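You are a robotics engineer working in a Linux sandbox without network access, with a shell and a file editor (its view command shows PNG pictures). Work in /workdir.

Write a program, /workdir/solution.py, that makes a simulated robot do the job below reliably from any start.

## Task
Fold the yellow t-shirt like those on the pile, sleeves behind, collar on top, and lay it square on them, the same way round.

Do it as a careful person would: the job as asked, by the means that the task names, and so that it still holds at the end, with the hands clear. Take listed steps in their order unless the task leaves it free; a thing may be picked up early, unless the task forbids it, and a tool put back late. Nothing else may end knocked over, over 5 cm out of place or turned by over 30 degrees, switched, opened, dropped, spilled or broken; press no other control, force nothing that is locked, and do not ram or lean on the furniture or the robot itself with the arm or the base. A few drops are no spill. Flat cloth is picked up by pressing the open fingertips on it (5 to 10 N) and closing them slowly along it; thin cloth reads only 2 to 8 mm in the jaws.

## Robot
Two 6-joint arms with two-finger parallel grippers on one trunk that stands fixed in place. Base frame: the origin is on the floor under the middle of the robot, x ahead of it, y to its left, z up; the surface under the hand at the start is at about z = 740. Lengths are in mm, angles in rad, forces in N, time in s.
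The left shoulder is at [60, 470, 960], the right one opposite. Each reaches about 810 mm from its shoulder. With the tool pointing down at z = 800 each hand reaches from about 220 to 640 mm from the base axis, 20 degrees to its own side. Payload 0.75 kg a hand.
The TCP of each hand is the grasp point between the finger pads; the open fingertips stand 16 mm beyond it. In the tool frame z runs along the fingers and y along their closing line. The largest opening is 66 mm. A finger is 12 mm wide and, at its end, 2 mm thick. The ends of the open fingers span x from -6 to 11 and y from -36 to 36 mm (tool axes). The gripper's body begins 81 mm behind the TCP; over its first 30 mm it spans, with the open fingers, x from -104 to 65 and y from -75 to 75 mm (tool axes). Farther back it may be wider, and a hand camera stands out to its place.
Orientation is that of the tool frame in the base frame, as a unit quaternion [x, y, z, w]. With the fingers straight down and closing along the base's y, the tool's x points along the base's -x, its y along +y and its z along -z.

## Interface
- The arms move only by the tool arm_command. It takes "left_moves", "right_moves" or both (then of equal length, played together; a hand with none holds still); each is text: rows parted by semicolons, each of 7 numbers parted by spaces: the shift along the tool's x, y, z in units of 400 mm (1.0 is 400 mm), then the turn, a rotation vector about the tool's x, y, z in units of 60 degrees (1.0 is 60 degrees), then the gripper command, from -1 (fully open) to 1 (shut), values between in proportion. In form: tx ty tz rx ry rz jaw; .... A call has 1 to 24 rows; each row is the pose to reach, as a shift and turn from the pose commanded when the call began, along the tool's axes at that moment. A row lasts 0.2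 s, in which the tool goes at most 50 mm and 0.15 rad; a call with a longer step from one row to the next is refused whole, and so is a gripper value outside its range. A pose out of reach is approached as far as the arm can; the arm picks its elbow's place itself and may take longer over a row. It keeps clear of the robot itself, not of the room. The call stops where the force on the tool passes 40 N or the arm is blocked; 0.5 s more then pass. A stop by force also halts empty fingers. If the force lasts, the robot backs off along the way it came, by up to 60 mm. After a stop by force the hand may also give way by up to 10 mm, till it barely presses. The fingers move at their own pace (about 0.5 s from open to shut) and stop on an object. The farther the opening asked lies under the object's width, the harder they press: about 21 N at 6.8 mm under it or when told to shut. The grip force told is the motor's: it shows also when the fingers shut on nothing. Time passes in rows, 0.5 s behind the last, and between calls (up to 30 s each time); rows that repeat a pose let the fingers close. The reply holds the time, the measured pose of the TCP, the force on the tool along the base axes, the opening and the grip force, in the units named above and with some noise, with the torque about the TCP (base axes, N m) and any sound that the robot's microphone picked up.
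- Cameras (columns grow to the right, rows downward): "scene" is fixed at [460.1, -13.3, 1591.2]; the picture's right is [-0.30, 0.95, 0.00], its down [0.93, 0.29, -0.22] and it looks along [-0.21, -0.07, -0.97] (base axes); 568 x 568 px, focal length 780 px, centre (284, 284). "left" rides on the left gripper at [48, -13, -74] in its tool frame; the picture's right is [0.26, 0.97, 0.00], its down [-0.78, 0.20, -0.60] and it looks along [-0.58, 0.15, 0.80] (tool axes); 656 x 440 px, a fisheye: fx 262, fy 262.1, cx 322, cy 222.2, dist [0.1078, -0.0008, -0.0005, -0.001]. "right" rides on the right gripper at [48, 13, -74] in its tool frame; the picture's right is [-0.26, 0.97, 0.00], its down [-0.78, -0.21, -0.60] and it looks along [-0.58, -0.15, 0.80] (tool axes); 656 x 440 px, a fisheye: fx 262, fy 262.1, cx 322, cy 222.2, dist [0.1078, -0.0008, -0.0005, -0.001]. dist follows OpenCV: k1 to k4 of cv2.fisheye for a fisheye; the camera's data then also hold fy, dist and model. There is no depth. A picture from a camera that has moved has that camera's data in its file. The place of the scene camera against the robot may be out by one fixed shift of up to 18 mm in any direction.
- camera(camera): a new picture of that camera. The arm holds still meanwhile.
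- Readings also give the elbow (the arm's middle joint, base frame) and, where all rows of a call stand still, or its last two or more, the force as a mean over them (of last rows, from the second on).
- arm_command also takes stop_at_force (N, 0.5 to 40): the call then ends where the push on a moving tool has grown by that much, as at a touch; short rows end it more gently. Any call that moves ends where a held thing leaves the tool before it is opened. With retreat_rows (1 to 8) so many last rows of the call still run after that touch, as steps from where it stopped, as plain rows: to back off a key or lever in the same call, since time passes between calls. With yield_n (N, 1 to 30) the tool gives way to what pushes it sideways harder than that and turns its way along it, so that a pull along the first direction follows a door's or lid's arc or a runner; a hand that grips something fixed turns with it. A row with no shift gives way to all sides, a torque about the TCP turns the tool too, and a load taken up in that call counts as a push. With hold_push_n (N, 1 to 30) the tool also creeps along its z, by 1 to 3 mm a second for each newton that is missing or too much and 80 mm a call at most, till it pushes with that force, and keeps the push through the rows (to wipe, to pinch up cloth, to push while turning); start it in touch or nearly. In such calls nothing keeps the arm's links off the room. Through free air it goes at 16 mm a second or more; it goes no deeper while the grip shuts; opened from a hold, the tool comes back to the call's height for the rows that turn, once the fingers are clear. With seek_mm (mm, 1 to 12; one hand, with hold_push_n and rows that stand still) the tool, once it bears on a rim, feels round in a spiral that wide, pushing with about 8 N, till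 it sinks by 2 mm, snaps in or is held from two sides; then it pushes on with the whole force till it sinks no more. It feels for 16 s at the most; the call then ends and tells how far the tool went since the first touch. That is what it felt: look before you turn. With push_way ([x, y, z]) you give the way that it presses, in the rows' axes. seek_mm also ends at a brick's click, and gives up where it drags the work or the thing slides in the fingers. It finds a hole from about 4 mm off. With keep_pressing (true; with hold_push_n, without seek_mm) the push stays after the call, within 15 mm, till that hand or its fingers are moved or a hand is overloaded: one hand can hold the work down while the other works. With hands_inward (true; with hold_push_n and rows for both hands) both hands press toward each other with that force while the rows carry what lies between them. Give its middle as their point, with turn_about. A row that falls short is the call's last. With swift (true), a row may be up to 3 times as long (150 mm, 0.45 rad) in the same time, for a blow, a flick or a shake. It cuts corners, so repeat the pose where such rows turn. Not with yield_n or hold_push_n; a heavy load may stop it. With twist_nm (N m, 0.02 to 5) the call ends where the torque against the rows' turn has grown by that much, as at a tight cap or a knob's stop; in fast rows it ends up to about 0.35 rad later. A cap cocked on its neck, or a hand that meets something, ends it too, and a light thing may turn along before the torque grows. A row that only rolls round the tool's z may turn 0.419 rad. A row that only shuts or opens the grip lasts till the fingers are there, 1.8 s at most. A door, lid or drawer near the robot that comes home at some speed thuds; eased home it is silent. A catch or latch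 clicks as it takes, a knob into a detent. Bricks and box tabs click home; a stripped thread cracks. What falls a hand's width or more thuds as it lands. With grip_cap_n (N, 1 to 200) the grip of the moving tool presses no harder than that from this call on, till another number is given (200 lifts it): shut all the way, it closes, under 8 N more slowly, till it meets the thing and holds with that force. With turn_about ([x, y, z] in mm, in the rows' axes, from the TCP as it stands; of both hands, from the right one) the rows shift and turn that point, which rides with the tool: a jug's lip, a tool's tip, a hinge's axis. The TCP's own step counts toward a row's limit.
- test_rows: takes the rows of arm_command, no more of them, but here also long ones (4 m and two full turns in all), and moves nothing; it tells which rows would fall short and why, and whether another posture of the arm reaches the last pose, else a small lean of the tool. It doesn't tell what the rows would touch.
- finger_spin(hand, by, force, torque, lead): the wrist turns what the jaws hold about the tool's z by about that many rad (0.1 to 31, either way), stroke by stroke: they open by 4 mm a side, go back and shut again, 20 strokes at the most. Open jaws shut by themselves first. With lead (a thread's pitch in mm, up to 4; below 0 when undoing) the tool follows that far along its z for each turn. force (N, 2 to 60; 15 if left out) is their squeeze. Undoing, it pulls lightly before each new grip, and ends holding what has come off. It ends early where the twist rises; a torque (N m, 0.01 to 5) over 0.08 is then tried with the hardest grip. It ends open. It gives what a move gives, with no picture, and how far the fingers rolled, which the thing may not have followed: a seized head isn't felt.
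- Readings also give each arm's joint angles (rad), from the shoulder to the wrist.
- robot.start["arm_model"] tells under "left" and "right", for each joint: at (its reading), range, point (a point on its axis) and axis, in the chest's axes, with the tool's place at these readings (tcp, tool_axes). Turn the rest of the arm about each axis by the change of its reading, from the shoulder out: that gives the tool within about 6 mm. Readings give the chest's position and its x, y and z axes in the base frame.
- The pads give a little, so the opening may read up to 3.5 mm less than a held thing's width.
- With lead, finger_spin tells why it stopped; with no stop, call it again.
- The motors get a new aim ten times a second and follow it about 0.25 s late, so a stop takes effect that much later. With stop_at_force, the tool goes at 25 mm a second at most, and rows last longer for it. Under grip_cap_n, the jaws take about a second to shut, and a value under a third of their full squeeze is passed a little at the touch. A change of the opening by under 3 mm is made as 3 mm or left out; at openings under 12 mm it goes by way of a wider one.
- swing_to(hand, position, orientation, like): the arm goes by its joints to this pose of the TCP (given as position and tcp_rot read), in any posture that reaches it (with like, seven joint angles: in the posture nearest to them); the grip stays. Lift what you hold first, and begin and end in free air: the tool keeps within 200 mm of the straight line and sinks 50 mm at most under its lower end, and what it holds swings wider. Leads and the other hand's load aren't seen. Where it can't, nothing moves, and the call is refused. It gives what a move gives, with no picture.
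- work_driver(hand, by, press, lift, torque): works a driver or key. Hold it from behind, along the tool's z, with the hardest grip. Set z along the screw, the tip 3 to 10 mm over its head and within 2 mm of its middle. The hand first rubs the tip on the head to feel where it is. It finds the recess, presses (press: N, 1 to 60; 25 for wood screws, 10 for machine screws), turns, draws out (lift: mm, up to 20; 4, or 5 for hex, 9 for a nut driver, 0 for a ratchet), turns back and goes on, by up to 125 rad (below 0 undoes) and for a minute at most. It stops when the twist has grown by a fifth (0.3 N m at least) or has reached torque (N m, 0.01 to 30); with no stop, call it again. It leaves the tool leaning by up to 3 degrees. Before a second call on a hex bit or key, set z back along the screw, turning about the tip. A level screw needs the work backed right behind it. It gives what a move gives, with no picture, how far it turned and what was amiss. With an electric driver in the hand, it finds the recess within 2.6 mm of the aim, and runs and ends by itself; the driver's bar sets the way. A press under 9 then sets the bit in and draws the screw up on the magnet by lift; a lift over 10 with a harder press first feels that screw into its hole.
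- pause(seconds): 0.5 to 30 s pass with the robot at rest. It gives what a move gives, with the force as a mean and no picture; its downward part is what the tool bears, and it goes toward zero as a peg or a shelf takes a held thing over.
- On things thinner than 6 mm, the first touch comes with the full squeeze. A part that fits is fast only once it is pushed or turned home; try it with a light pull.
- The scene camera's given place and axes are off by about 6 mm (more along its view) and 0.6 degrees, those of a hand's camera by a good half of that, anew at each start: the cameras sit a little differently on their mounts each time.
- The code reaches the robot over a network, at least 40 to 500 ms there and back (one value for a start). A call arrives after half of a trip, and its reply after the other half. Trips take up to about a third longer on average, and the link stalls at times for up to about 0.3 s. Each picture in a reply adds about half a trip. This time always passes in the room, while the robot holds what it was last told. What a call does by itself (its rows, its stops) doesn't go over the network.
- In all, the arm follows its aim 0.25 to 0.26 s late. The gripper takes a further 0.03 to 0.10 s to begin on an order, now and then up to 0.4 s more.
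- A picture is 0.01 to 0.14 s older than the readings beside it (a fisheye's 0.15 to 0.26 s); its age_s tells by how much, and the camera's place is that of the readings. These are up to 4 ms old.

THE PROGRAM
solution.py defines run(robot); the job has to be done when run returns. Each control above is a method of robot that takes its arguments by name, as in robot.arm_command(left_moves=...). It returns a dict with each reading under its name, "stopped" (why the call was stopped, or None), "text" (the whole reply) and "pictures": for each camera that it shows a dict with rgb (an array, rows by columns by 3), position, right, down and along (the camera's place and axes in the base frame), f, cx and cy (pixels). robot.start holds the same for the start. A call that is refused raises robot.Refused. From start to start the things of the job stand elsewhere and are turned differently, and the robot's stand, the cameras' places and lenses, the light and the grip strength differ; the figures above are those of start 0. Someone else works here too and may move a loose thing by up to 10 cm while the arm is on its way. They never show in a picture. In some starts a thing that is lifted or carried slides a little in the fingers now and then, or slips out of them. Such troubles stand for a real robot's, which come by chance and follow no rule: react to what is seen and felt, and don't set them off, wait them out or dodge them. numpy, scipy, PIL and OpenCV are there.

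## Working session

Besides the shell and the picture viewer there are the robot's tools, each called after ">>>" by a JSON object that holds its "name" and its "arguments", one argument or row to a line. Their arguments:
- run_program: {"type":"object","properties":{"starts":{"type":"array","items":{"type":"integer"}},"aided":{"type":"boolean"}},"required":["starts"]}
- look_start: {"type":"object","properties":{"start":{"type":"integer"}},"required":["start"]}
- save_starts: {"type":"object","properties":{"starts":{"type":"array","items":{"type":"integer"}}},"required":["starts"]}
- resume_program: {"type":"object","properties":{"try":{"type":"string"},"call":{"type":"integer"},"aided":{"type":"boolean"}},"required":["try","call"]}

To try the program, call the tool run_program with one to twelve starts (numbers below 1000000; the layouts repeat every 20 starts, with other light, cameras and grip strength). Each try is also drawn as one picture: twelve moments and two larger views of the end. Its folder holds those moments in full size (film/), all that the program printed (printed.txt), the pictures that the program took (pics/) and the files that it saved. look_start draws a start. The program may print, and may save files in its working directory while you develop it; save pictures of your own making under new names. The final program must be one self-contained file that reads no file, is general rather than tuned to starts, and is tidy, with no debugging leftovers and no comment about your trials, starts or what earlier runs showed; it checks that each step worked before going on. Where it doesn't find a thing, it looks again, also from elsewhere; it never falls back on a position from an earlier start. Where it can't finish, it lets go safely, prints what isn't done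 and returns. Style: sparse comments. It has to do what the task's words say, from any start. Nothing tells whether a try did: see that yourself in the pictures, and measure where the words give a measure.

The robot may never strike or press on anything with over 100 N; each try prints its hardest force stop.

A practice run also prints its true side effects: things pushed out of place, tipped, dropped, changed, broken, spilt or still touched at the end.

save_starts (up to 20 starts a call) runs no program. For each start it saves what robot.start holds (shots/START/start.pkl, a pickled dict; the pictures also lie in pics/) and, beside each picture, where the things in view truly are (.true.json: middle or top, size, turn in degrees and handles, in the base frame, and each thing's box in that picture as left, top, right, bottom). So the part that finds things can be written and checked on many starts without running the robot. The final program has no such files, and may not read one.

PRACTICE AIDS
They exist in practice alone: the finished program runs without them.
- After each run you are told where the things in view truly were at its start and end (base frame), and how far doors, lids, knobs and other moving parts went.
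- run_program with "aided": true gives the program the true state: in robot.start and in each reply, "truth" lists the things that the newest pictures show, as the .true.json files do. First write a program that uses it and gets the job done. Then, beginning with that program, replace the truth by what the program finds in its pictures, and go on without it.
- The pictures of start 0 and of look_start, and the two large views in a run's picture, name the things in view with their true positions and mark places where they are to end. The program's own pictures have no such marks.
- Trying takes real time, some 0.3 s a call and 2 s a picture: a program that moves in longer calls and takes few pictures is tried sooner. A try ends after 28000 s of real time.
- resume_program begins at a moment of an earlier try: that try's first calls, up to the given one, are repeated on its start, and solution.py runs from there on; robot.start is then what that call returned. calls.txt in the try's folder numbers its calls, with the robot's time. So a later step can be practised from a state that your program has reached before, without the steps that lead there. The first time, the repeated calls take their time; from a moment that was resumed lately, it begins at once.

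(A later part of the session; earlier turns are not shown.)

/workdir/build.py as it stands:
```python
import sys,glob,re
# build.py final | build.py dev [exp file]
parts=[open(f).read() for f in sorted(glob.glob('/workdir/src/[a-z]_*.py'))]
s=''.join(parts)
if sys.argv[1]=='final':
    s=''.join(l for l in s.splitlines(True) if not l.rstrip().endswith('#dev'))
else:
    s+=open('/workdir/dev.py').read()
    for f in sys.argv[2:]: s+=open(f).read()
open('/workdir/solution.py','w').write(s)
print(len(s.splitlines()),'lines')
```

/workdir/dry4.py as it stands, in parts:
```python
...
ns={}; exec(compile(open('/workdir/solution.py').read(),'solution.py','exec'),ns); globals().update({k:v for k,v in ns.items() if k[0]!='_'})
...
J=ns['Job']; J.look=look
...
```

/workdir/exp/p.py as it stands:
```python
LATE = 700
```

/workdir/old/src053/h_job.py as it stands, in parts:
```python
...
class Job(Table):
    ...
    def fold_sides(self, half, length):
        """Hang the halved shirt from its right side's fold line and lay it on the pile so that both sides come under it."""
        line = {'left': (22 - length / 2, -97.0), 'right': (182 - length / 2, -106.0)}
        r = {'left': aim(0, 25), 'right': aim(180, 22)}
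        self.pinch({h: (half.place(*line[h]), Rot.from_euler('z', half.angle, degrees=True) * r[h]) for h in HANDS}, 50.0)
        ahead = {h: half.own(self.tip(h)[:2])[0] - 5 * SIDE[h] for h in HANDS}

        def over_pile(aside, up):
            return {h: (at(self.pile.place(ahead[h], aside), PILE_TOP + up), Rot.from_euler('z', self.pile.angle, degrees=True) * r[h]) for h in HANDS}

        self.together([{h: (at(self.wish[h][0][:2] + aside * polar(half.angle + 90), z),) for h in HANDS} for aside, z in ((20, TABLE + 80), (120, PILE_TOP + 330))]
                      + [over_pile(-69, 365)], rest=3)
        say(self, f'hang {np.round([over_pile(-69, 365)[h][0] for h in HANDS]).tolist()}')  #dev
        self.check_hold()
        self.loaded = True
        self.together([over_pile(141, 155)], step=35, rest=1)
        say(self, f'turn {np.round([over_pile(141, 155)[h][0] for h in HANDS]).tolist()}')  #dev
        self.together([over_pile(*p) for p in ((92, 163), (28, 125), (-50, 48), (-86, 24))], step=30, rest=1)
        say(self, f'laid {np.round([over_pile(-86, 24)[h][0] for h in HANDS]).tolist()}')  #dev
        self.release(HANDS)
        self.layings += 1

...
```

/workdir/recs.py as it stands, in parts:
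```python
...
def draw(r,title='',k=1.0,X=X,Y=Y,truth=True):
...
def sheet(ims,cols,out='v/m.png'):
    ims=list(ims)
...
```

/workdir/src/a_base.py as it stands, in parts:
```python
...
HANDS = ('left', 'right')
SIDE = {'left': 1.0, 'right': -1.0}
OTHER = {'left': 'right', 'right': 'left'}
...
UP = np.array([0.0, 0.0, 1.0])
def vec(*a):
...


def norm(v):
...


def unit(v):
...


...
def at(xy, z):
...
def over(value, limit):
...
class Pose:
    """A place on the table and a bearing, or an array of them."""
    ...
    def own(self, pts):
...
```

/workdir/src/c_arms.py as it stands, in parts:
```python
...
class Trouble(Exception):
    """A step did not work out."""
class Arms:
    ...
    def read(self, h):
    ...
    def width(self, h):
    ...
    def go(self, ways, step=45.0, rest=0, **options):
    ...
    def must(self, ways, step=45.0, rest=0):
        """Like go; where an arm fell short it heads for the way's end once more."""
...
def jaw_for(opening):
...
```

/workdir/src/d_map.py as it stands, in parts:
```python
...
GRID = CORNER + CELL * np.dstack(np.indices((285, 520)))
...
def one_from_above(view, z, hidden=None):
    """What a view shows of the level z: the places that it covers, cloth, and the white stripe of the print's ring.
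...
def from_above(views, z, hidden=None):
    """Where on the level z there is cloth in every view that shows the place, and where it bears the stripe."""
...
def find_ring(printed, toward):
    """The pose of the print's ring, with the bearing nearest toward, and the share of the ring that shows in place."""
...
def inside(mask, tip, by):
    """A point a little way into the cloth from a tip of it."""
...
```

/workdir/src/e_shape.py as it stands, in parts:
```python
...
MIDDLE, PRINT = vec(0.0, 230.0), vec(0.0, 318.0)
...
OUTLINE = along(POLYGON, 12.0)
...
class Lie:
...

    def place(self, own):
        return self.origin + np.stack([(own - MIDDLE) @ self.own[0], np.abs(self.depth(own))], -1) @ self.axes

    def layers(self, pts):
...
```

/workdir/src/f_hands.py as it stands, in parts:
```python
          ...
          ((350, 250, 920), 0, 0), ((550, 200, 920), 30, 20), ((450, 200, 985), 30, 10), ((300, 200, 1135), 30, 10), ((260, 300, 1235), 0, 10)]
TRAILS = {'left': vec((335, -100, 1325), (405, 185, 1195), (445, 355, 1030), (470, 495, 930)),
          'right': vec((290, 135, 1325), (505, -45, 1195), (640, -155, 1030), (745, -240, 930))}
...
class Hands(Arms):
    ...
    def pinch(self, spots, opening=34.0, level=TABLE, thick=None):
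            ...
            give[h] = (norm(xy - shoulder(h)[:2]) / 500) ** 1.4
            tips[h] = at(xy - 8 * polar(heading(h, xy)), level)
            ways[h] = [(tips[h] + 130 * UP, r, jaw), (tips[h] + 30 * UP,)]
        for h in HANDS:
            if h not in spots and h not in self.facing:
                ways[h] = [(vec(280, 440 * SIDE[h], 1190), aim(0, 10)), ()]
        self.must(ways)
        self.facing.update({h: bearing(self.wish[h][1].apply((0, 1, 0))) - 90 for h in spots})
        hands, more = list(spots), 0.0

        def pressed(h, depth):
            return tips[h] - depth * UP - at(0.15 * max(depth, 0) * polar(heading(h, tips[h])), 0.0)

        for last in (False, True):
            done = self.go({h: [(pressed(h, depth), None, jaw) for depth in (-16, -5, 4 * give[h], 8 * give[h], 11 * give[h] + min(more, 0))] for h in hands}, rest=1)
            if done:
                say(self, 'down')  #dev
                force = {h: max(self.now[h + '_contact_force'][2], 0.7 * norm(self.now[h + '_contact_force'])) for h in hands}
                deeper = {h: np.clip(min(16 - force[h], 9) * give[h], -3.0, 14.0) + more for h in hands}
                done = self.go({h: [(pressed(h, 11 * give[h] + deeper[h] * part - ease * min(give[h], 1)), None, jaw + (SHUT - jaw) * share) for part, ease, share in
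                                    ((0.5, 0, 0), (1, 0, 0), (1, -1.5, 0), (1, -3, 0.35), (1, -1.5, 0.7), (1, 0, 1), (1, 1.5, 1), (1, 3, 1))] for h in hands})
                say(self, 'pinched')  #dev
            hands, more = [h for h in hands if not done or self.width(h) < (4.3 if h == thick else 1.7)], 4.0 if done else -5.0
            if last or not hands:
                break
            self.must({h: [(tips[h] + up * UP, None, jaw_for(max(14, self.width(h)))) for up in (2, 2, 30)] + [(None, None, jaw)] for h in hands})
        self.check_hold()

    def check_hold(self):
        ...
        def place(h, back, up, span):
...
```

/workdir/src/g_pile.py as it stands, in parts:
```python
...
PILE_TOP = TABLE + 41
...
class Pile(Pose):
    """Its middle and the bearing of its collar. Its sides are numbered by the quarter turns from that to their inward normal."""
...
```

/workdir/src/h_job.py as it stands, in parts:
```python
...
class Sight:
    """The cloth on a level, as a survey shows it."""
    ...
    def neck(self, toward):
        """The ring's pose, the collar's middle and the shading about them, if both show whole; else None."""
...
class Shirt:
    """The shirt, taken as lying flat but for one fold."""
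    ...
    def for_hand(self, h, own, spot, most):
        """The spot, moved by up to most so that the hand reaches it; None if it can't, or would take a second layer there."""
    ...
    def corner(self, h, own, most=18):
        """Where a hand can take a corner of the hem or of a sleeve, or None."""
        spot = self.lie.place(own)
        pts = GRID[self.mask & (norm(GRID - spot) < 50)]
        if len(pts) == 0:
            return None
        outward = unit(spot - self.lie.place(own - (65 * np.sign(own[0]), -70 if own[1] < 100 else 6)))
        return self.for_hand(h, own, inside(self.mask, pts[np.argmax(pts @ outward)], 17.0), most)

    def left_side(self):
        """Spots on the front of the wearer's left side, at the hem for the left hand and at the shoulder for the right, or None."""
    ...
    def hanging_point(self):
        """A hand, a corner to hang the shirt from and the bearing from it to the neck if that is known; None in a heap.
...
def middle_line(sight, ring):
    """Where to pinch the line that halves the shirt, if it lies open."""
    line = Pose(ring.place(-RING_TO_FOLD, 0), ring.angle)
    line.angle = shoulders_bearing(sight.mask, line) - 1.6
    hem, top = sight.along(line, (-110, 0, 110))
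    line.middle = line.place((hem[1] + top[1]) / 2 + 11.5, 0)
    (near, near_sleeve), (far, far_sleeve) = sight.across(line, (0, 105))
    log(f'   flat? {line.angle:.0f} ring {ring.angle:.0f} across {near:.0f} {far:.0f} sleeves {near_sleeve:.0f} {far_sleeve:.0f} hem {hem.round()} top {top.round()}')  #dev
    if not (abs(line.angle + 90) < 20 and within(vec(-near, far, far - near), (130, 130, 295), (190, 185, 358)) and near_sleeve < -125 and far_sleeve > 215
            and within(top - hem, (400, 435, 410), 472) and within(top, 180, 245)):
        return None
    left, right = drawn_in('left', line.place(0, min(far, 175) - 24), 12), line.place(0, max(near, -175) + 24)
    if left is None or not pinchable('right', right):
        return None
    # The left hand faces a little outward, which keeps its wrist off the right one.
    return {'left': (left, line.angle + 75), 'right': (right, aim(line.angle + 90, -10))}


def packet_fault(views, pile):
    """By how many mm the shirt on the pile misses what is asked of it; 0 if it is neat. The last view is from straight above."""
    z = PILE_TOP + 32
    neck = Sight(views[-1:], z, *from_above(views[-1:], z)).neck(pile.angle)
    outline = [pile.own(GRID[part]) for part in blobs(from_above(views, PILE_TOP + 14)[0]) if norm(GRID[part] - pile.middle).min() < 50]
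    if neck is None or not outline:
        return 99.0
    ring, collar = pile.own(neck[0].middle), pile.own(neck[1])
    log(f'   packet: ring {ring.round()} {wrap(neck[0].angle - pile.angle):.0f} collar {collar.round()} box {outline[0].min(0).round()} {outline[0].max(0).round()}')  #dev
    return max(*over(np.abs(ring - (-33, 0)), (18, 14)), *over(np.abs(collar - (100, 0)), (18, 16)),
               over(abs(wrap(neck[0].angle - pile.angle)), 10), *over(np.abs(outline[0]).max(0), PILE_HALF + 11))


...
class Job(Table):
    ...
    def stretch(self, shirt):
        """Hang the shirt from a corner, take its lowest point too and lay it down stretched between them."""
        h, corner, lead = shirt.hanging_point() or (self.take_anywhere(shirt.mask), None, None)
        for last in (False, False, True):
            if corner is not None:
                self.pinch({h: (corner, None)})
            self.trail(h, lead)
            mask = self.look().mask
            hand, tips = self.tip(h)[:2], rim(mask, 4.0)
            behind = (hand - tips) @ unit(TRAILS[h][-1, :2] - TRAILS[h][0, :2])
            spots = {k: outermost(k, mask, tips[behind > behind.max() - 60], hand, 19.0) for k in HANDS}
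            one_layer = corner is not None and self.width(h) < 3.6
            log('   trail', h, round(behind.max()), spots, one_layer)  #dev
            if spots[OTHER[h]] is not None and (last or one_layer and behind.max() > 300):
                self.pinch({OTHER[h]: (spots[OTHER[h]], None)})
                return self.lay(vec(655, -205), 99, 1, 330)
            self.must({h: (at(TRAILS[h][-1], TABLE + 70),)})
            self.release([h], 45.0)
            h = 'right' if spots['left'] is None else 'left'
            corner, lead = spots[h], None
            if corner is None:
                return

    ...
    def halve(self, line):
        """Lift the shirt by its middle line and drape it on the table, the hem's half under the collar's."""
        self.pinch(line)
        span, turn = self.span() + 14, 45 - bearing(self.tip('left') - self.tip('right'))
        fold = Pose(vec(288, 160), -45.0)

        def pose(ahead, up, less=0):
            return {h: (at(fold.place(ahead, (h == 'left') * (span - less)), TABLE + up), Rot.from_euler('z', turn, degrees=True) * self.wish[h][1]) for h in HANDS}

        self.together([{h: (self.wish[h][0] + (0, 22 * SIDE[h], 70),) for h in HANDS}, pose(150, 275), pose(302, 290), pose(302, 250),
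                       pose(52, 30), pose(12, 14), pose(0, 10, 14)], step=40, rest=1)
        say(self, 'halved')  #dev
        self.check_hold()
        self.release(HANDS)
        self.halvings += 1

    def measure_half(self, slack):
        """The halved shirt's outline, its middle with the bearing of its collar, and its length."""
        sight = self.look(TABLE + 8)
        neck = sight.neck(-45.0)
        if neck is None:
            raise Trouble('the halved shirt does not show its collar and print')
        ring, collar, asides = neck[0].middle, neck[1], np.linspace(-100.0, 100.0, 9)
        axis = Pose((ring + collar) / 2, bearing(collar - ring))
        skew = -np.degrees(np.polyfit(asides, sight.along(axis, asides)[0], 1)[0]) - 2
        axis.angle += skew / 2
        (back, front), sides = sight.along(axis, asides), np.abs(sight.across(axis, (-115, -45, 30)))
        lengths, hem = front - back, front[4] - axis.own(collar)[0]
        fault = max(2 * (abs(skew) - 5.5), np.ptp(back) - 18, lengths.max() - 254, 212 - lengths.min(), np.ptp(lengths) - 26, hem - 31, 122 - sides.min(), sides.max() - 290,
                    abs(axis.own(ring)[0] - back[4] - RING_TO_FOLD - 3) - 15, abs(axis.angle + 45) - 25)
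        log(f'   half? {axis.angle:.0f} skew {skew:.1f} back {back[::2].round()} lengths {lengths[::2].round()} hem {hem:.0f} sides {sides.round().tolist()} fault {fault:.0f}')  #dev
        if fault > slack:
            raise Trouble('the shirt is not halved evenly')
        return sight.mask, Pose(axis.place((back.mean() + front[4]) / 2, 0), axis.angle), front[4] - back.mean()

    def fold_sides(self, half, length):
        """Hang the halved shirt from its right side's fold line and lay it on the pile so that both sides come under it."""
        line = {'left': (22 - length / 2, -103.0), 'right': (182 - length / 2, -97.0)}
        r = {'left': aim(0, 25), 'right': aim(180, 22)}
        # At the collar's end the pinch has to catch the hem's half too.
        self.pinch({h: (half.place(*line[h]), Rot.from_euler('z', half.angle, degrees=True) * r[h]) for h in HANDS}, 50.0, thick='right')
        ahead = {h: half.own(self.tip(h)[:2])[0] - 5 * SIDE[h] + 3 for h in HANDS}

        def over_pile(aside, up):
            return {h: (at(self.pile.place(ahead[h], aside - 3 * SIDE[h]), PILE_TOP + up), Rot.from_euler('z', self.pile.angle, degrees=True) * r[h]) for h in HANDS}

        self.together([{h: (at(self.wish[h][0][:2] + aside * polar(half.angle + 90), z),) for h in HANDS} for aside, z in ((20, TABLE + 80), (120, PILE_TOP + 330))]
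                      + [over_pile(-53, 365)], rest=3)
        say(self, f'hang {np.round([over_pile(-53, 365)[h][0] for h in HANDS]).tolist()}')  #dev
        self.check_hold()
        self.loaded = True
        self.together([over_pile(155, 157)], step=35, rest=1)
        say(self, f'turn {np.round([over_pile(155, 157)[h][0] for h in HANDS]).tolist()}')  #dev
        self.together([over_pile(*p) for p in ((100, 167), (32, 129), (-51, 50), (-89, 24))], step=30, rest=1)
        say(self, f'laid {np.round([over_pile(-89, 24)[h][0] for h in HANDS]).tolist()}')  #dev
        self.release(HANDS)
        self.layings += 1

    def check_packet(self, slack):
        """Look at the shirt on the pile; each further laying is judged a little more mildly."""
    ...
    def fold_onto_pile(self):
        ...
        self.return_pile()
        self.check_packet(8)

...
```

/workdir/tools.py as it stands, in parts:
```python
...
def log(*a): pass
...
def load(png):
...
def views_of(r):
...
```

```bash
cd /workdir && mkdir -p old/src055 && cp src/*.py old/src055/ && python - <<'EOF'
import re
def sub(f,a,b):
    s=open(f).read(); assert s.count(a)==1,(f,a,s.count(a)); open(f,'w').write(s.replace(a,b))
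# halving line
sub('src/h_job.py',"line.middle = line.place((hem[1] + top[1]) / 2 + 11.5, 0)","line.middle = line.place((hem[1] + top[1]) / 6 + 1.5, 0)")
sub('src/h_job.py',"hem - 31,","hem - 28,")
sub('src/h_job.py',"fold = Pose(vec(288, 160), -45.0)","fold = Pose(vec(270, 154), -45.0)")
sub('src/h_job.py',"- 5 * SIDE[h] + 3 for h","- 5 * SIDE[h] for h")
# trail
sub('src/f_hands.py',"vec((335, -100, 1325), (405, 185, 1195), (445, 355, 1030), (470, 495, 930))","vec((335, -100, 1325), (380, 60, 1200), (420, 250, 1050), (455, 435, 930))")
sub('src/h_job.py',"""        for last in (False, False, True):
            if corner is not None:""","""        for hung in range(5):
            if corner is not None:""")
sub('src/h_job.py',"""            one_layer = corner is not None and self.width(h) < 3.6
            log('   trail', h, round(behind.max()), spots, one_layer)  #dev
            if spots[OTHER[h]] is not None and (last or one_layer and behind.max() > 300):""","""            one_layer = corner is not None and self.width(h) < 4.5
            log('   trail', h, round(behind.max()), spots, one_layer)  #dev
            if spots[OTHER[h]] is not None and behind.max() > (310 if one_layer else 375) - 15 * hung:""")
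# pinch
sub('src/f_hands.py',"""        hands, more = list(spots), 0.0
""","""        hands, more, tries = list(spots), 0.0, 4 if thick else 2
""")
sub('src/f_hands.py',"""        for last in (False, True):
            done = self.go(""","""        while hands and tries:
            done = self.go(""")
sub('src/f_hands.py',"""-3.0, 14.0) + more for h in hands}""","""-3.0, 14.0) + more + 3 * (h == thick) for h in hands}""")
sub('src/f_hands.py',"""            hands, more = [h for h in hands if not done or self.width(h) < (4.3 if h == thick else 1.7)], 4.0 if done else -5.0
            if last or not hands:
                break
            self.must({h: [(tips[h] + up * UP, None, jaw_for(max(14, self.width(h)))) for up in (2, 2, 30)] + [(None, None, jaw)] for h in hands})
        self.check_hold()
""","""            hands = [h for h in hands if not done or self.width(h) < (4.8 if h == thick else 1.7)]
            more, tries = 4.0 if done else -5.0, tries - 1
            if hands and tries:
                self.must({h: [(tips[h] + up * UP, None, jaw_for(max(14, self.width(h)))) for up in (2, 2, 30)] + [(None, None, jaw)] for h in hands})
        if thick in hands:
            raise Trouble('the fingers do not catch all layers')
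        self.check_hold()
""")
# corner of a narrow flap
sub('src/e_shape.py',"""    def place(self, own):
        return self.origin + np.stack([(own - MIDDLE) @ self.own[0], np.abs(self.depth(own))], -1) @ self.axes
""","""    def place(self, own, spread=False):
        \"\"\"Where own points lie on the table; with spread, where they would with the flap opened out.\"\"\"
        depth = self.depth(own)
        return self.origin + np.stack([(own - MIDDLE) @ self.own[0], depth if spread else np.abs(depth)], -1) @ self.axes
""")
sub('src/h_job.py',"""        spot = self.lie.place(own)
        pts = GRID[self.mask & (norm(GRID - spot) < 50)]
        if len(pts) == 0:
            return None
        outward = unit(spot - self.lie.place(own - (65 * np.sign(own[0]), -70 if own[1] < 100 else 6)))
        return self.for_hand(h, own, inside(self.mask, pts[np.argmax(pts @ outward)], 17.0), most)
""","""        narrow = -60 < self.lie.depth(own) < 0
        spot, inner = self.lie.place(np.array([own, own - (65 * np.sign(own[0]), -70 if own[1] < 100 else 6)]), narrow)
        pts = GRID[self.mask & (norm(GRID - spot) < 50 - narrow * self.lie.depth(own))]
        if len(pts) == 0:
            return None
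        return self.for_hand(h, own, inside(self.mask, pts[np.argmax(pts @ (spot - inner))], 17.0), most)
""")
# height of the packet
sub('src/h_job.py',"""def packet_fault(views, pile):""","""def print_height(views, pile, z):
    \"\"\"How high the print on the pile lies, by the views that show it whole; z is a guess.\"\"\"
    rows, places = [], []
    for v in views:
        ring, share = find_ring(one_from_above(v, z)[2] & (norm(GRID - pile.middle) < 130), pile.angle)
        if share > 0.8:
            rows.append(np.c_[np.eye(2), (v.at[:2] - ring.middle) / (z - v.at[2])])
            places.append(ring.middle)
    return z + np.linalg.lstsq(np.vstack(rows), np.hstack(places), rcond=None)[0][2] if len(rows) > 1 else z


def packet_fault(views, pile):""")
sub('src/h_job.py',"    z = PILE_TOP + 32\n","    z = PILE_TOP + 28\n")
sub('src/h_job.py',"""    ring, collar = pile.own(neck[0].middle), pile.own(neck[1])
    log(f'   packet: ring""","""    ring, collar, thickness = pile.own(neck[0].middle), pile.own(neck[1]), print_height(views, pile, z) - PILE_TOP
    log(f'   packet: thick {thickness:.0f} ring""")
sub('src/h_job.py',"""(100, 0)), (18, 16)),
""","""(100, 0)), (18, 16)), over(thickness, 36),
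""")
sub('src/h_job.py',"self.check_packet(8)","self.check_packet(10)")
EOF
cat > h5.py <<'EOF'
import sys
from tools import *
import recs,tools
tools.log=lambda *a:print(*a) if 'packet' in a[0] else None
for run in sys.argv[1:]:
  for d in sorted(glob.glob(f'runs/{run}_*')):
    for k,r in enumerate(recs.load(d)):
        if r['tag']!='packet': continue
        print(d[5:],k,round(packet_fault(views_of(r),Pile(*r['pile']))))
EOF
python h5.py 055; cat > h6.py <<'EOF'
import sys
from tools import *
import recs
ims=[]
for a in sys.argv[1:]:
    run,rest=a.split('.'); n,k=rest.split(':')
    r=recs.load(f'runs/{run}_start{n}')[int(k)]
    V=views_of(r); S=Sight(V,744,r['mask'],from_above(V,744)[1]); sh=Shirt(S)
    r['marks']=[sh.lie.place(OUTLINE)]
    sp=sh.left_side(); hp=sh.hanging_point()
    if sp: r['marks']+=[sp[h][0] for h in HANDS]
    elif hp: r['marks'].append(hp[1])
    ims.append(recs.draw(r,a+(' side' if sp else ' hang '+hp[0] if hp else ''),1.3))
recs.sheet(ims,4)
EOF
python h6.py 055.57:20 055.60:10 055.61:17 055.60:4 055.57:21 055.60:11 055.52:9 055.53:9 055.56:9 055.57:10 055.55:11 055.60:13
```

```text
   packet: thick 29 ring [-20.  -4.] 1 collar [114. -10.] box [-113. -107.] [137. 107.]
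055_start52 17 4
   packet: thick 26 ring [-17.  -1.] 0 collar [117.   0.] box [-122. -108.] [131. 110.]
055_start54 11 0
   packet: thick 24 ring [-13.  -9.] 0 collar [121.  -6.] box [-118. -115.] [132. 106.]
055_start54 14 3
   packet: thick 34 ring [-20.  -0.] 3 collar [112.  -2.] box [-122. -103.] [129.  99.]
055_start56 17 0
   packet: thick 33 ring [-18.   8.] -5 collar [112. -14.] box [-116. -105.] [141. 102.]
055_start56 20 8
   packet: thick 21 ring [-30.   1.] 2 collar [104.   9.] box [-115. -108.] [122. 112.]
055_start58 17 0
   packet: thick 16 ring [-31.   0.] 4 collar [103.  13.] box [-118. -108.] [121. 108.]
055_start58 20 0
   packet: thick 43 ring [-32.  -3.] 5 collar [105.  -6.] box [-130. -101.] [107. 101.]
055_start59 16 7
   packet: thick 46 ring [-16.   4.] 2 collar [117.  -9.] box [-116.  -95.] [120. 101.]
055_start59 19 10
   packet: thick 23 ring [-29.  -2.] 2 collar [107.   4.] box [-117. -109.] [127. 106.]
055_start60 27 0
   packet: thick 19 ring [-33.  -6.] 0 collar [101.  -1.] box [-125. -107.] [123. 106.]
055_start60 30 0
   packet: thick 24 ring [-27.  -2.] -3 collar [109.   3.] box [-115. -110.] [128. 108.]
055_start61 25 0
   packet: thick 15 ring [-17.  -5.] -2 collar [117.   2.] box [-117. -109.] [138. 105.]
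055_start61 29 5
   packet: thick 27 ring [-32.  -6.] 0 collar [104.  -5.] box [-117. -106.] [119. 104.]
055_start63 12 0
   packet: thick 27 ring [-32.  -1.] -2 collar [103.  -7.] box [-118. -102.] [119. 103.]
055_start63 14 0
```

View /workdir/v/m.png

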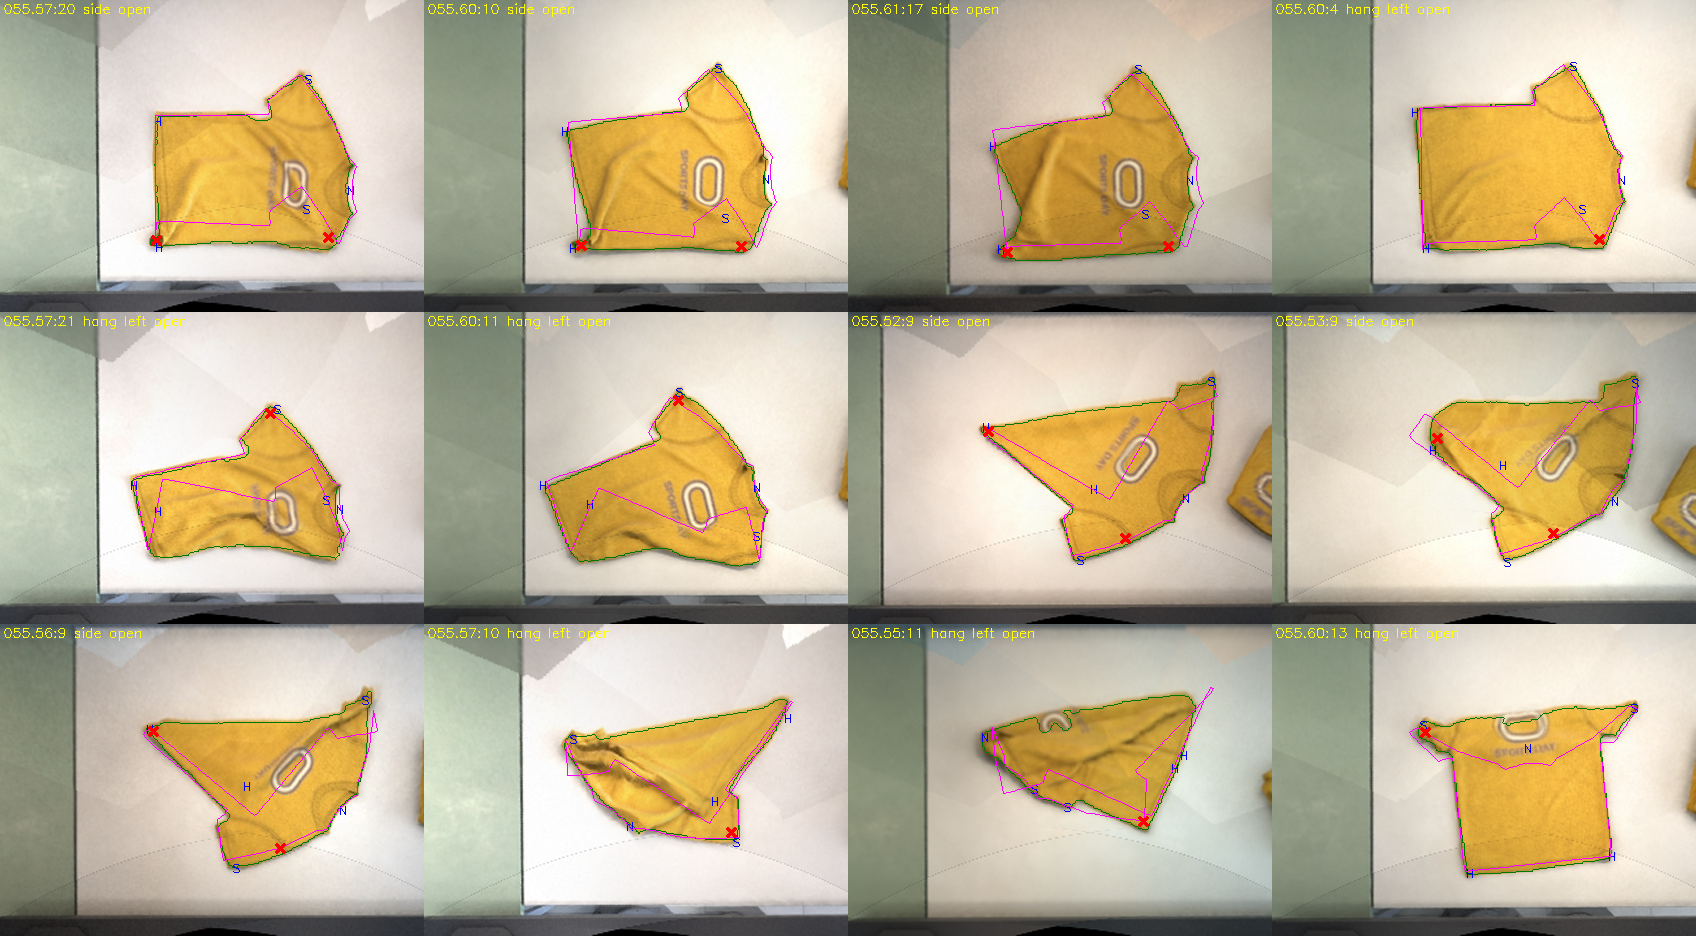

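```bash
cd /workdir && python build.py dev exp/p.py && cat dry4.py | head -40 && timeout 500 python dry4.py 2>&1 | tail -15 | cut -c1-200; tail -5 /tmp/mock/log.txt | cut -c1-200
```

```text
1471 lines
import mock,os,sys,numpy as np
os.makedirs('/tmp/mock',exist_ok=True); os.chdir('/tmp/mock'); os.system('rm -f log.txt rec*')
ns={}; exec(compile(open('/workdir/solution.py').read(),'solution.py','exec'),ns); globals().update({k:v for k,v in ns.items() if k[0]!='_'})
ns['record']=lambda *a,**k:None; ns['truth_of']=lambda *a:[]; ns['LATE']=9999
ns['Arms'].view=lambda s,h:None
ns['find_collar']=lambda sh:(vec(135,0),0.05); ns['shading']=lambda *a:None; ns['sleeve_on_front']=lambda s,n=[0,0,0,0,0,0,0,0,0,0,0,0,0,0,0,0,0]:n.pop(0)
def rect(c,a,l,w): return (np.abs((GRID-c)@frame(a).T)<(l/2,w/2)).all(-1)
def ring(P): return np.abs(off_ring(*np.moveaxis(P.own(GRID),-1,0)))<4
F=Pose(vec(288,160)+130*polar(45),-45)
half=rect(F.place(118,0),-45,236,340)|rect(F.place(110,0),-45,130,500)
def lay(own,end,angle,up):
    # flat shirt, near hold point own at end, hold line at bearing angle
    a=angle-bearing(vec(own[0]-159,own[1]-12))-90; P=Pose(vec(0,0),a); P=Pose(end-P.place(own[1],-own[0]),a)
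    o=P.own(GRID); m=(SHIRT(o[...,::-1])<0)&(-o[...,1]<own[0]+12)
    return m,(ring(Pose(P.place(318,0),a)) if up else no)
no=np.zeros(GRID.shape[:2],bool); tr=rect(vec(425,290),77,450,110)
diag=(Lie(321,59,98,607,130).distance(GRID)<0,no)
def lie(x,up):
    L=Lie(*x); return L.distance(GRID)<0,(L.off_print(GRID).T<4)&(norm(GRID-L.place(PRINT))<70) if up else no
Md,Mu,Nd,Nu=lie((40,61,95,615,85),0),lie((40,61,95,615,85),1),lie((318,64,99,617,70),0),lie((318,64,99,617,70),1)
tr2=rect(vec(570,-85),-40,450,110)
good=[Nu,lay(SEAM,vec(276,-105),89,1),(half,ring(Pose(F.place(82,0),-45))),(half,ring(Pose(F.place(82,0),-45)))]
seq=[(norm(GRID-(500,-260))<70,no),(tr2,no),(tr,no),Md,(tr,no),Mu,(tr2,no),Nd,(tr2,no)]+good+[(norm(GRID-(450,50))<90,no),(tr,no),(tr,no)]+good
def look(s,z=0):
    s.survey(); log('look',len(seq)); return Sight(None,z,*seq.pop(0))
J=ns['Job']; J.look=look
def see(s,e):
    s.survey(); s.note_pile(e); log('  pile',e.middle.round(),round(e.angle))
J.see_pile=see
def cal(s): s.edges=vec(200,850,450,-700)
J.calibrate=cal
J.find_pile=lambda s:s.note_pile(Pile(vec(420,-480),10))
faults=[20,0,0]; ns['packet_fault']=lambda *a:faults.pop(0)
ns['fit_pile']=lambda m,p:(p,1); ns['say_pile']=lambda g:None
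ns['from_above']=lambda *a:(no,no)
od=ns['Arms'].order
def order(s,h,tip,r):
    p,q=od(s,h,tip,r); d=norm(p+q.apply(16*UP)-tip)
    if d>18: log('   SHORT',h,tip.round(),round(d))
    return p,q
  File "solution.py", line 1355, in run
    elif job.manage(job.fold_onto_pile, 20):
         ~~~~~~~~~~^^^^^^^^^^^^^^^^^^^^^^^^
  File "solution.py", line 1338, in manage
    step()
    ~~~~^^
  File "solution.py", line 1325, in fold_onto_pile
    self.halve(self.open_out())
               ~~~~~~~~~~~~~^^
  File "solution.py", line 1212, in open_out
    sight = self.look()
  File "/workdir/dry4.py", line 25, in look
    s.survey(); log('look',len(seq)); return Sight(None,z,*seq.pop(0))
                                                           ~~~~~~~^^^
IndexError: pop from empty list
   SWING 
   SWING 
   plan [[0.0, 5.28, -0.23, 195.78]] 21
  pile [ 504. -369.] -30
look 0
```

```bash
cd /workdir && sed -i 's/tr=rect(vec(425,290),77,450,110)/tr=rect(vec(412,230),78,450,110)/' dry4.py && timeout 500 python dry4.py 2>&1 | tail -15 | cut -c1-200; grep -v "down\|SWING" /tmp/mock/log.txt | cut -c1-150 | head -100
```

```text
  File "solution.py", line 1355, in run
    elif job.manage(job.fold_onto_pile, 20):
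         ~~~~~~~~~~^^^^^^^^^^^^^^^^^^^^^^^^
  File "solution.py", line 1338, in manage
    step()
    ~~~~^^
  File "solution.py", line 1325, in fold_onto_pile
    self.halve(self.open_out())
               ~~~~~~~~~~~~~^^
  File "solution.py", line 1212, in open_out
    sight = self.look()
  File "/workdir/dry4.py", line 25, in look
    s.survey(); log('look',len(seq)); return Sight(None,z,*seq.pop(0))
                                                           ~~~~~~~^^^
IndexError: pop from empty list
look 20
   ring share 0.00
   lie [ 270.   -1.   38.  599. -396.] misfit 5.208 shows False up True
[10.8 4s] pinched | l [ 280  440 1190] d[0 0 0] F[0 0 0] w3.0 | r [ 446 -275  726] d[0 0 0] F[-1  0  0] w3.0
[17.4 4s] hangs | l [ 280  440 1190] d[0 0 0] F[0 0 0] w3.0 | r [ 290  135 1323] d[0 0 0] F[-1  0  0] w3.0
look 19
   trail right 458 {'left': array([434.08423962,  79.91626564]), 'right': array([434.08423962,  79.91626564])} False
[31.8 4s] pinched | l [427  88 721] d[0 0 0] F[0 0 0] w3.0 | r [ 744 -240  929] d[0 0 0] F[-1  0  0] w3.0
   span 532 lag 0 3.0 3.0
   span 562 lag 0 3.0 3.0
[42.0 4s] laid 562 room [340.0, 380.0] | l [570 332 748] d[0 0 0] F[0 0 0] w3.0 | r [ 655 -205  748] d[0 0 0] F[-1  0  0] w3.0
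look 18
   ring share 0.00
   lie [270.  -1.  80. 526. 198.] misfit 0.799 shows False up True
[55.6 5s] pinched | l [327  45 722] d[0 0 0] F[0 0 0] w3.0 | r [ 280 -440 1190] d[0 0 0] F[-1  0  0] w3.0
[60.6 5s] hangs | l [ 335 -100 1323] d[0 0 0] F[0 0 0] w3.0 | r [ 280 -440 1190] d[0 0 0] F[-1  0  0] w3.0
look 17
   trail left 572 {'left': array([332.84387069, -63.10587437]), 'right': array([ 626.95060229, -173.43561401])} False
[77.4 5s] pinched | l [455 435 930] d[0 0 0] F[0 0 0] w3.0 | r [ 616 -179  715] d[0 0 0] F[-1  0  0] w3.0
   span 550 lag 0 3.0 3.0
   span 580 lag 0 3.0 3.0
[86.6 5s] laid 580 room [340.0, 380.0] | l [567 350 748] d[0 0 0] F[0 0 0] w3.0 | r [ 655 -205  748] d[0 0 0] F[-1  0  0] w3.0
look 16
   ring share 0.00
   lie [270.  -1.  80. 526. 198.] misfit 0.799 shows False up True
[100.2 6s] pinched | l [327  45 722] d[0 0 0] F[0 0 0] w3.0 | r [ 280 -440 1190] d[0 0 0] F[-1  0  0] w3.0
[105.2 6s] hangs | l [ 335 -100 1323] d[0 0 0] F[0 0 0] w3.0 | r [ 280 -440 1190] d[0 0 0] F[-1  0  0] w3.0
look 15
   trail left 572 {'left': array([332.84387069, -63.10587437]), 'right': array([ 626.95060229, -173.43561401])} False
[122.0 6s] pinched | l [455 435 930] d[0 0 0] F[0 0 0] w3.0 | r [ 616 -179  715] d[0 0 0] F[-1  0  0] w3.0
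   span 550 lag 0 3.0 3.0
   span 580 lag 0 3.0 3.0
[131.2 6s] laid 580 room [340.0, 380.0] | l [567 350 748] d[0 0 0] F[0 0 0] w3.0 | r [ 655 -205  748] d[0 0 0] F[-1  0  0] w3.0
look 14
   ring share 0.00
   lie [ 270.   -1.  -37.  488. -173.] misfit 0.812 shows False up True
[144.8 7s] pinched | l [380  29 720] d[0 0 0] F[0 0 0] w3.0 | r [ 280 -440 1190] d[0 0 0] F[-1  0  0] w3.0
[149.4 7s] hangs | l [ 335 -100 1323] d[0 0 0] F[0 0 0] w3.0 | r [ 280 -440 1190] d[0 0 0] F[-1  0  0] w3.0
look 13
   trail left 578 {'left': array([ 451.12606869, -127.54864264]), 'right': array([ 635.80423047, -174.39425608])} False
[166.2 7s] pinched | l [455 435 930] d[0 0 0] F[0 0 0] w3.0 | r [ 625 -180  714] d[0 0 0] F[-1  0  0] w3.0
   span 550 lag 0 3.0 3.0
   span 580 lag 0 3.0 3.0
[175.4 7s] laid 580 room [340.0, 380.0] | l [567 350 748] d[0 0 0] F[0 0 0] w3.0 | r [ 655 -205  748] d[0 0 0] F[-1  0  0] w3.0
look 12
   ring share 0.00
   lie [ 270.   -1.  -37.  488. -173.] misfit 0.812 shows False up True
[189.0 8s] pinched | l [380  29 720] d[0 0 0] F[0 0 0] w3.0 | r [ 280 -440 1190] d[0 0 0] F[-1  0  0] w3.0
[193.6 8s] hangs | l [ 335 -100 1323] d[0 0 0] F[0 0 0] w3.0 | r [ 280 -440 1190] d[0 0 0] F[-1  0  0] w3.0
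look 11
   trail left 578 {'left': array([ 451.12606869, -127.54864264]), 'right': array([ 635.80423047, -174.39425608])} False
[210.4 8s] pinched | l [455 435 930] d[0 0 0] F[0 0 0] w3.0 | r [ 625 -180  714] d[0 0 0] F[-1  0  0] w3.0
   span 550 lag 0 3.0 3.0
   span 580 lag 0 3.0 3.0
[219.6 8s] laid 580 room [340.0, 380.0] | l [567 350 748] d[0 0 0] F[0 0 0] w3.0 | r [ 655 -205  748] d[0 0 0] F[-1  0  0] w3.0
look 10
   ring [429. -31.] -93 share 1.00 collar [135.   0.] 0.050
   flat? -94 ring -93 across -163 172 sleeves -162 259 hem [-236. -237. -241.] top [200. 221. 199.]
[233.4 8s] pinched | l [572  50 713] d[0 0 0] F[0 0 0] w3.0 | r [290  51 718] d[0 0 0] F[-1  0  0] w3.0
[241.4 8s] halved | l [469 353 750] d[0 0 0] F[0 0 0] w3.0 | r [270 153 750] d[0 0 0] F[-1  0  0] w3.0
look 9
   ring [438. 194.] -45 share 1.00 collar [135.   0.] 0.050
   half? -46 skew -1.7 back [-148. -149. -150. -151. -152.] lengths [237. 237. 237. 237. 237.] hem 19 sides [[173.0, 252.0, 250.0], [249.0, 250.0, 232
  pile [ 420. -480.] 10
   plan [[1.0, -0.82, 0.34, 297.85]] 33
  pile [ 435. -181.] -53
look 8
   ring [438. 194.] -45 share 1.00 collar [135.   0.] 0.050
   half? -46 skew -1.7 back [-148. -149. -150. -151. -152.] lengths [237. 237. 237. 237. 237.] hem 19 sides [[173.0, 252.0, 250.0], [249.0, 250.0, 232
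[276.8 10s] pinched | l [316 175 728] d[0 0 0] F[0 0 0] w3.0 | r [430  46 711] d[0 0 0] F[-1  0  0] w3.0
[282.2 10s] pinched | l [316 175 728] d[0 0 0] F[0 0 0] w3.0 | r [430  45 707] d[0 0 0] F[-1  0  0] w3.0
[287.6 10s] pinched | l [316 175 728] d[0 0 0] F[0 0 0] w3.0 | r [430  45 707] d[0 0 0] F[-1  0  0] w3.0
[293.0 10s] pinched | l [316 175 728] d[0 0 0] F[0 0 0] w3.0 | r [430  45 707] d[0 0 0] F[-1  0  0] w3.0
TROUBLE the fingers do not catch all layers
   plan [[0.0, 36.46, -0.28, 198.79]] 24
  pile [ 504. -376.] -56
look 7
   ring share 0.00
   lie [ 90.   1. -98. 326.  58.] misfit 2.594 shows False up False
[330.4 11s] pinched | l [380  42 720] d[0 0 0] F[0 0 0] w3.0 | r [ 280 -440 1190] d[0 0 0] F[-1  0  0] w3.0
[335.0 11s] hangs | l [ 335 -100 1323] d[0 0 0] F[0 0 0] w3.0 | r [ 280 -440 1190] d[0 0 0] F[-1  0  0] w3.0
look 6
   trail left 434 {'left': array([330.24579032,  32.27584737]), 'right': array([330.24579032,  32.27584737])} False
[351.4 11s] pinched | l [455 435 930] d[0 0 0] F[0 0 0] w3.0 | r [325  22 719] d[0 0 0] F[-1  0  0] w3.0
   span 511 lag 0 3.0 3.0
   span 541 lag 0 3.0 3.0
   span 571 lag 0 3.0 3.0
[361.2 11s] laid 571 room [340.0, 380.0] | l [568 342 748] d[0 0 0] F[0 0 0] w3.0 | r [ 655 -205  748] d[0 0 0] F[-1  0  0] w3.0
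look 5
   ring share 0.00
   lie [270.  -1.  80. 526. 198.] misfit 0.799 shows False up True
[375.8 11s] pinched | l [327  45 722] d[0 0 0] F[0 0 0] w3.0 | r [ 280 -440 1190] d[0 0 0] F[-1  0  0] w3.0
[380.8 11s] hangs | l [ 335 -100 1323] d[0 0 0] F[0 0 0] w3.0 | r [ 280 -440 1190] d[0 0 0] F[-1  0  0] w3.0
look 4
   trail left 578 {'left': array([ 451.12606869, -127.54864264]), 'right': array([ 635.80423047, -174.39425608])} False
[397.6 12s] pinched | l [455 435 930] d[0 0 0] F[0 0 0] w3.0 | r [ 625 -180  714] d[0 0 0] F[-1  0  0] w3.0
   span 550 lag 0 3.0 3.0
   span 580 lag 0 3.0 3.0
[406.8 12s] laid 580 room [340.0, 380.0] | l [567 350 748] d[0 0 0] F[0 0 0] w3.0 | r [ 655 -205  748] d[0 0 0] F[-1  0  0] w3.0
look 3
```

```bash
cd /workdir && sed -i 's/<70,no),(tr2,no),(tr,no),Md/<70,no),(tr2,no),Md/; s/<90,no),(tr,no),(tr,no)\]/<90,no),(tr,no)]/' dry4.py && python - <<'EOF'
s=open('dry4.py').read()
s=s.replace("od=ns['Arms'].order","""fs=J.fold_sides
def fold_sides(s,*a):
    s.width=lambda h:6.0; fs(s,*a); del s.width
J.fold_sides=fold_sides
od=ns['Arms'].order""")
open('dry4.py','w').write(s)
EOF
timeout 500 python dry4.py 2>&1 | tail -15 | cut -c1-200; grep "SHORT\|TROUBLE\|FAULT" /tmp/mock/log.txt | cut -c1-150 | head -30
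```

```text
Trouble: the shirt does not lie neatly on the pile
Done: the shirt lies folded on the pile.
545.8000000000004 201
   FAULT 20
TROUBLE the shirt does not lie neatly on the pile
   FAULT 0
   FAULT 0
```

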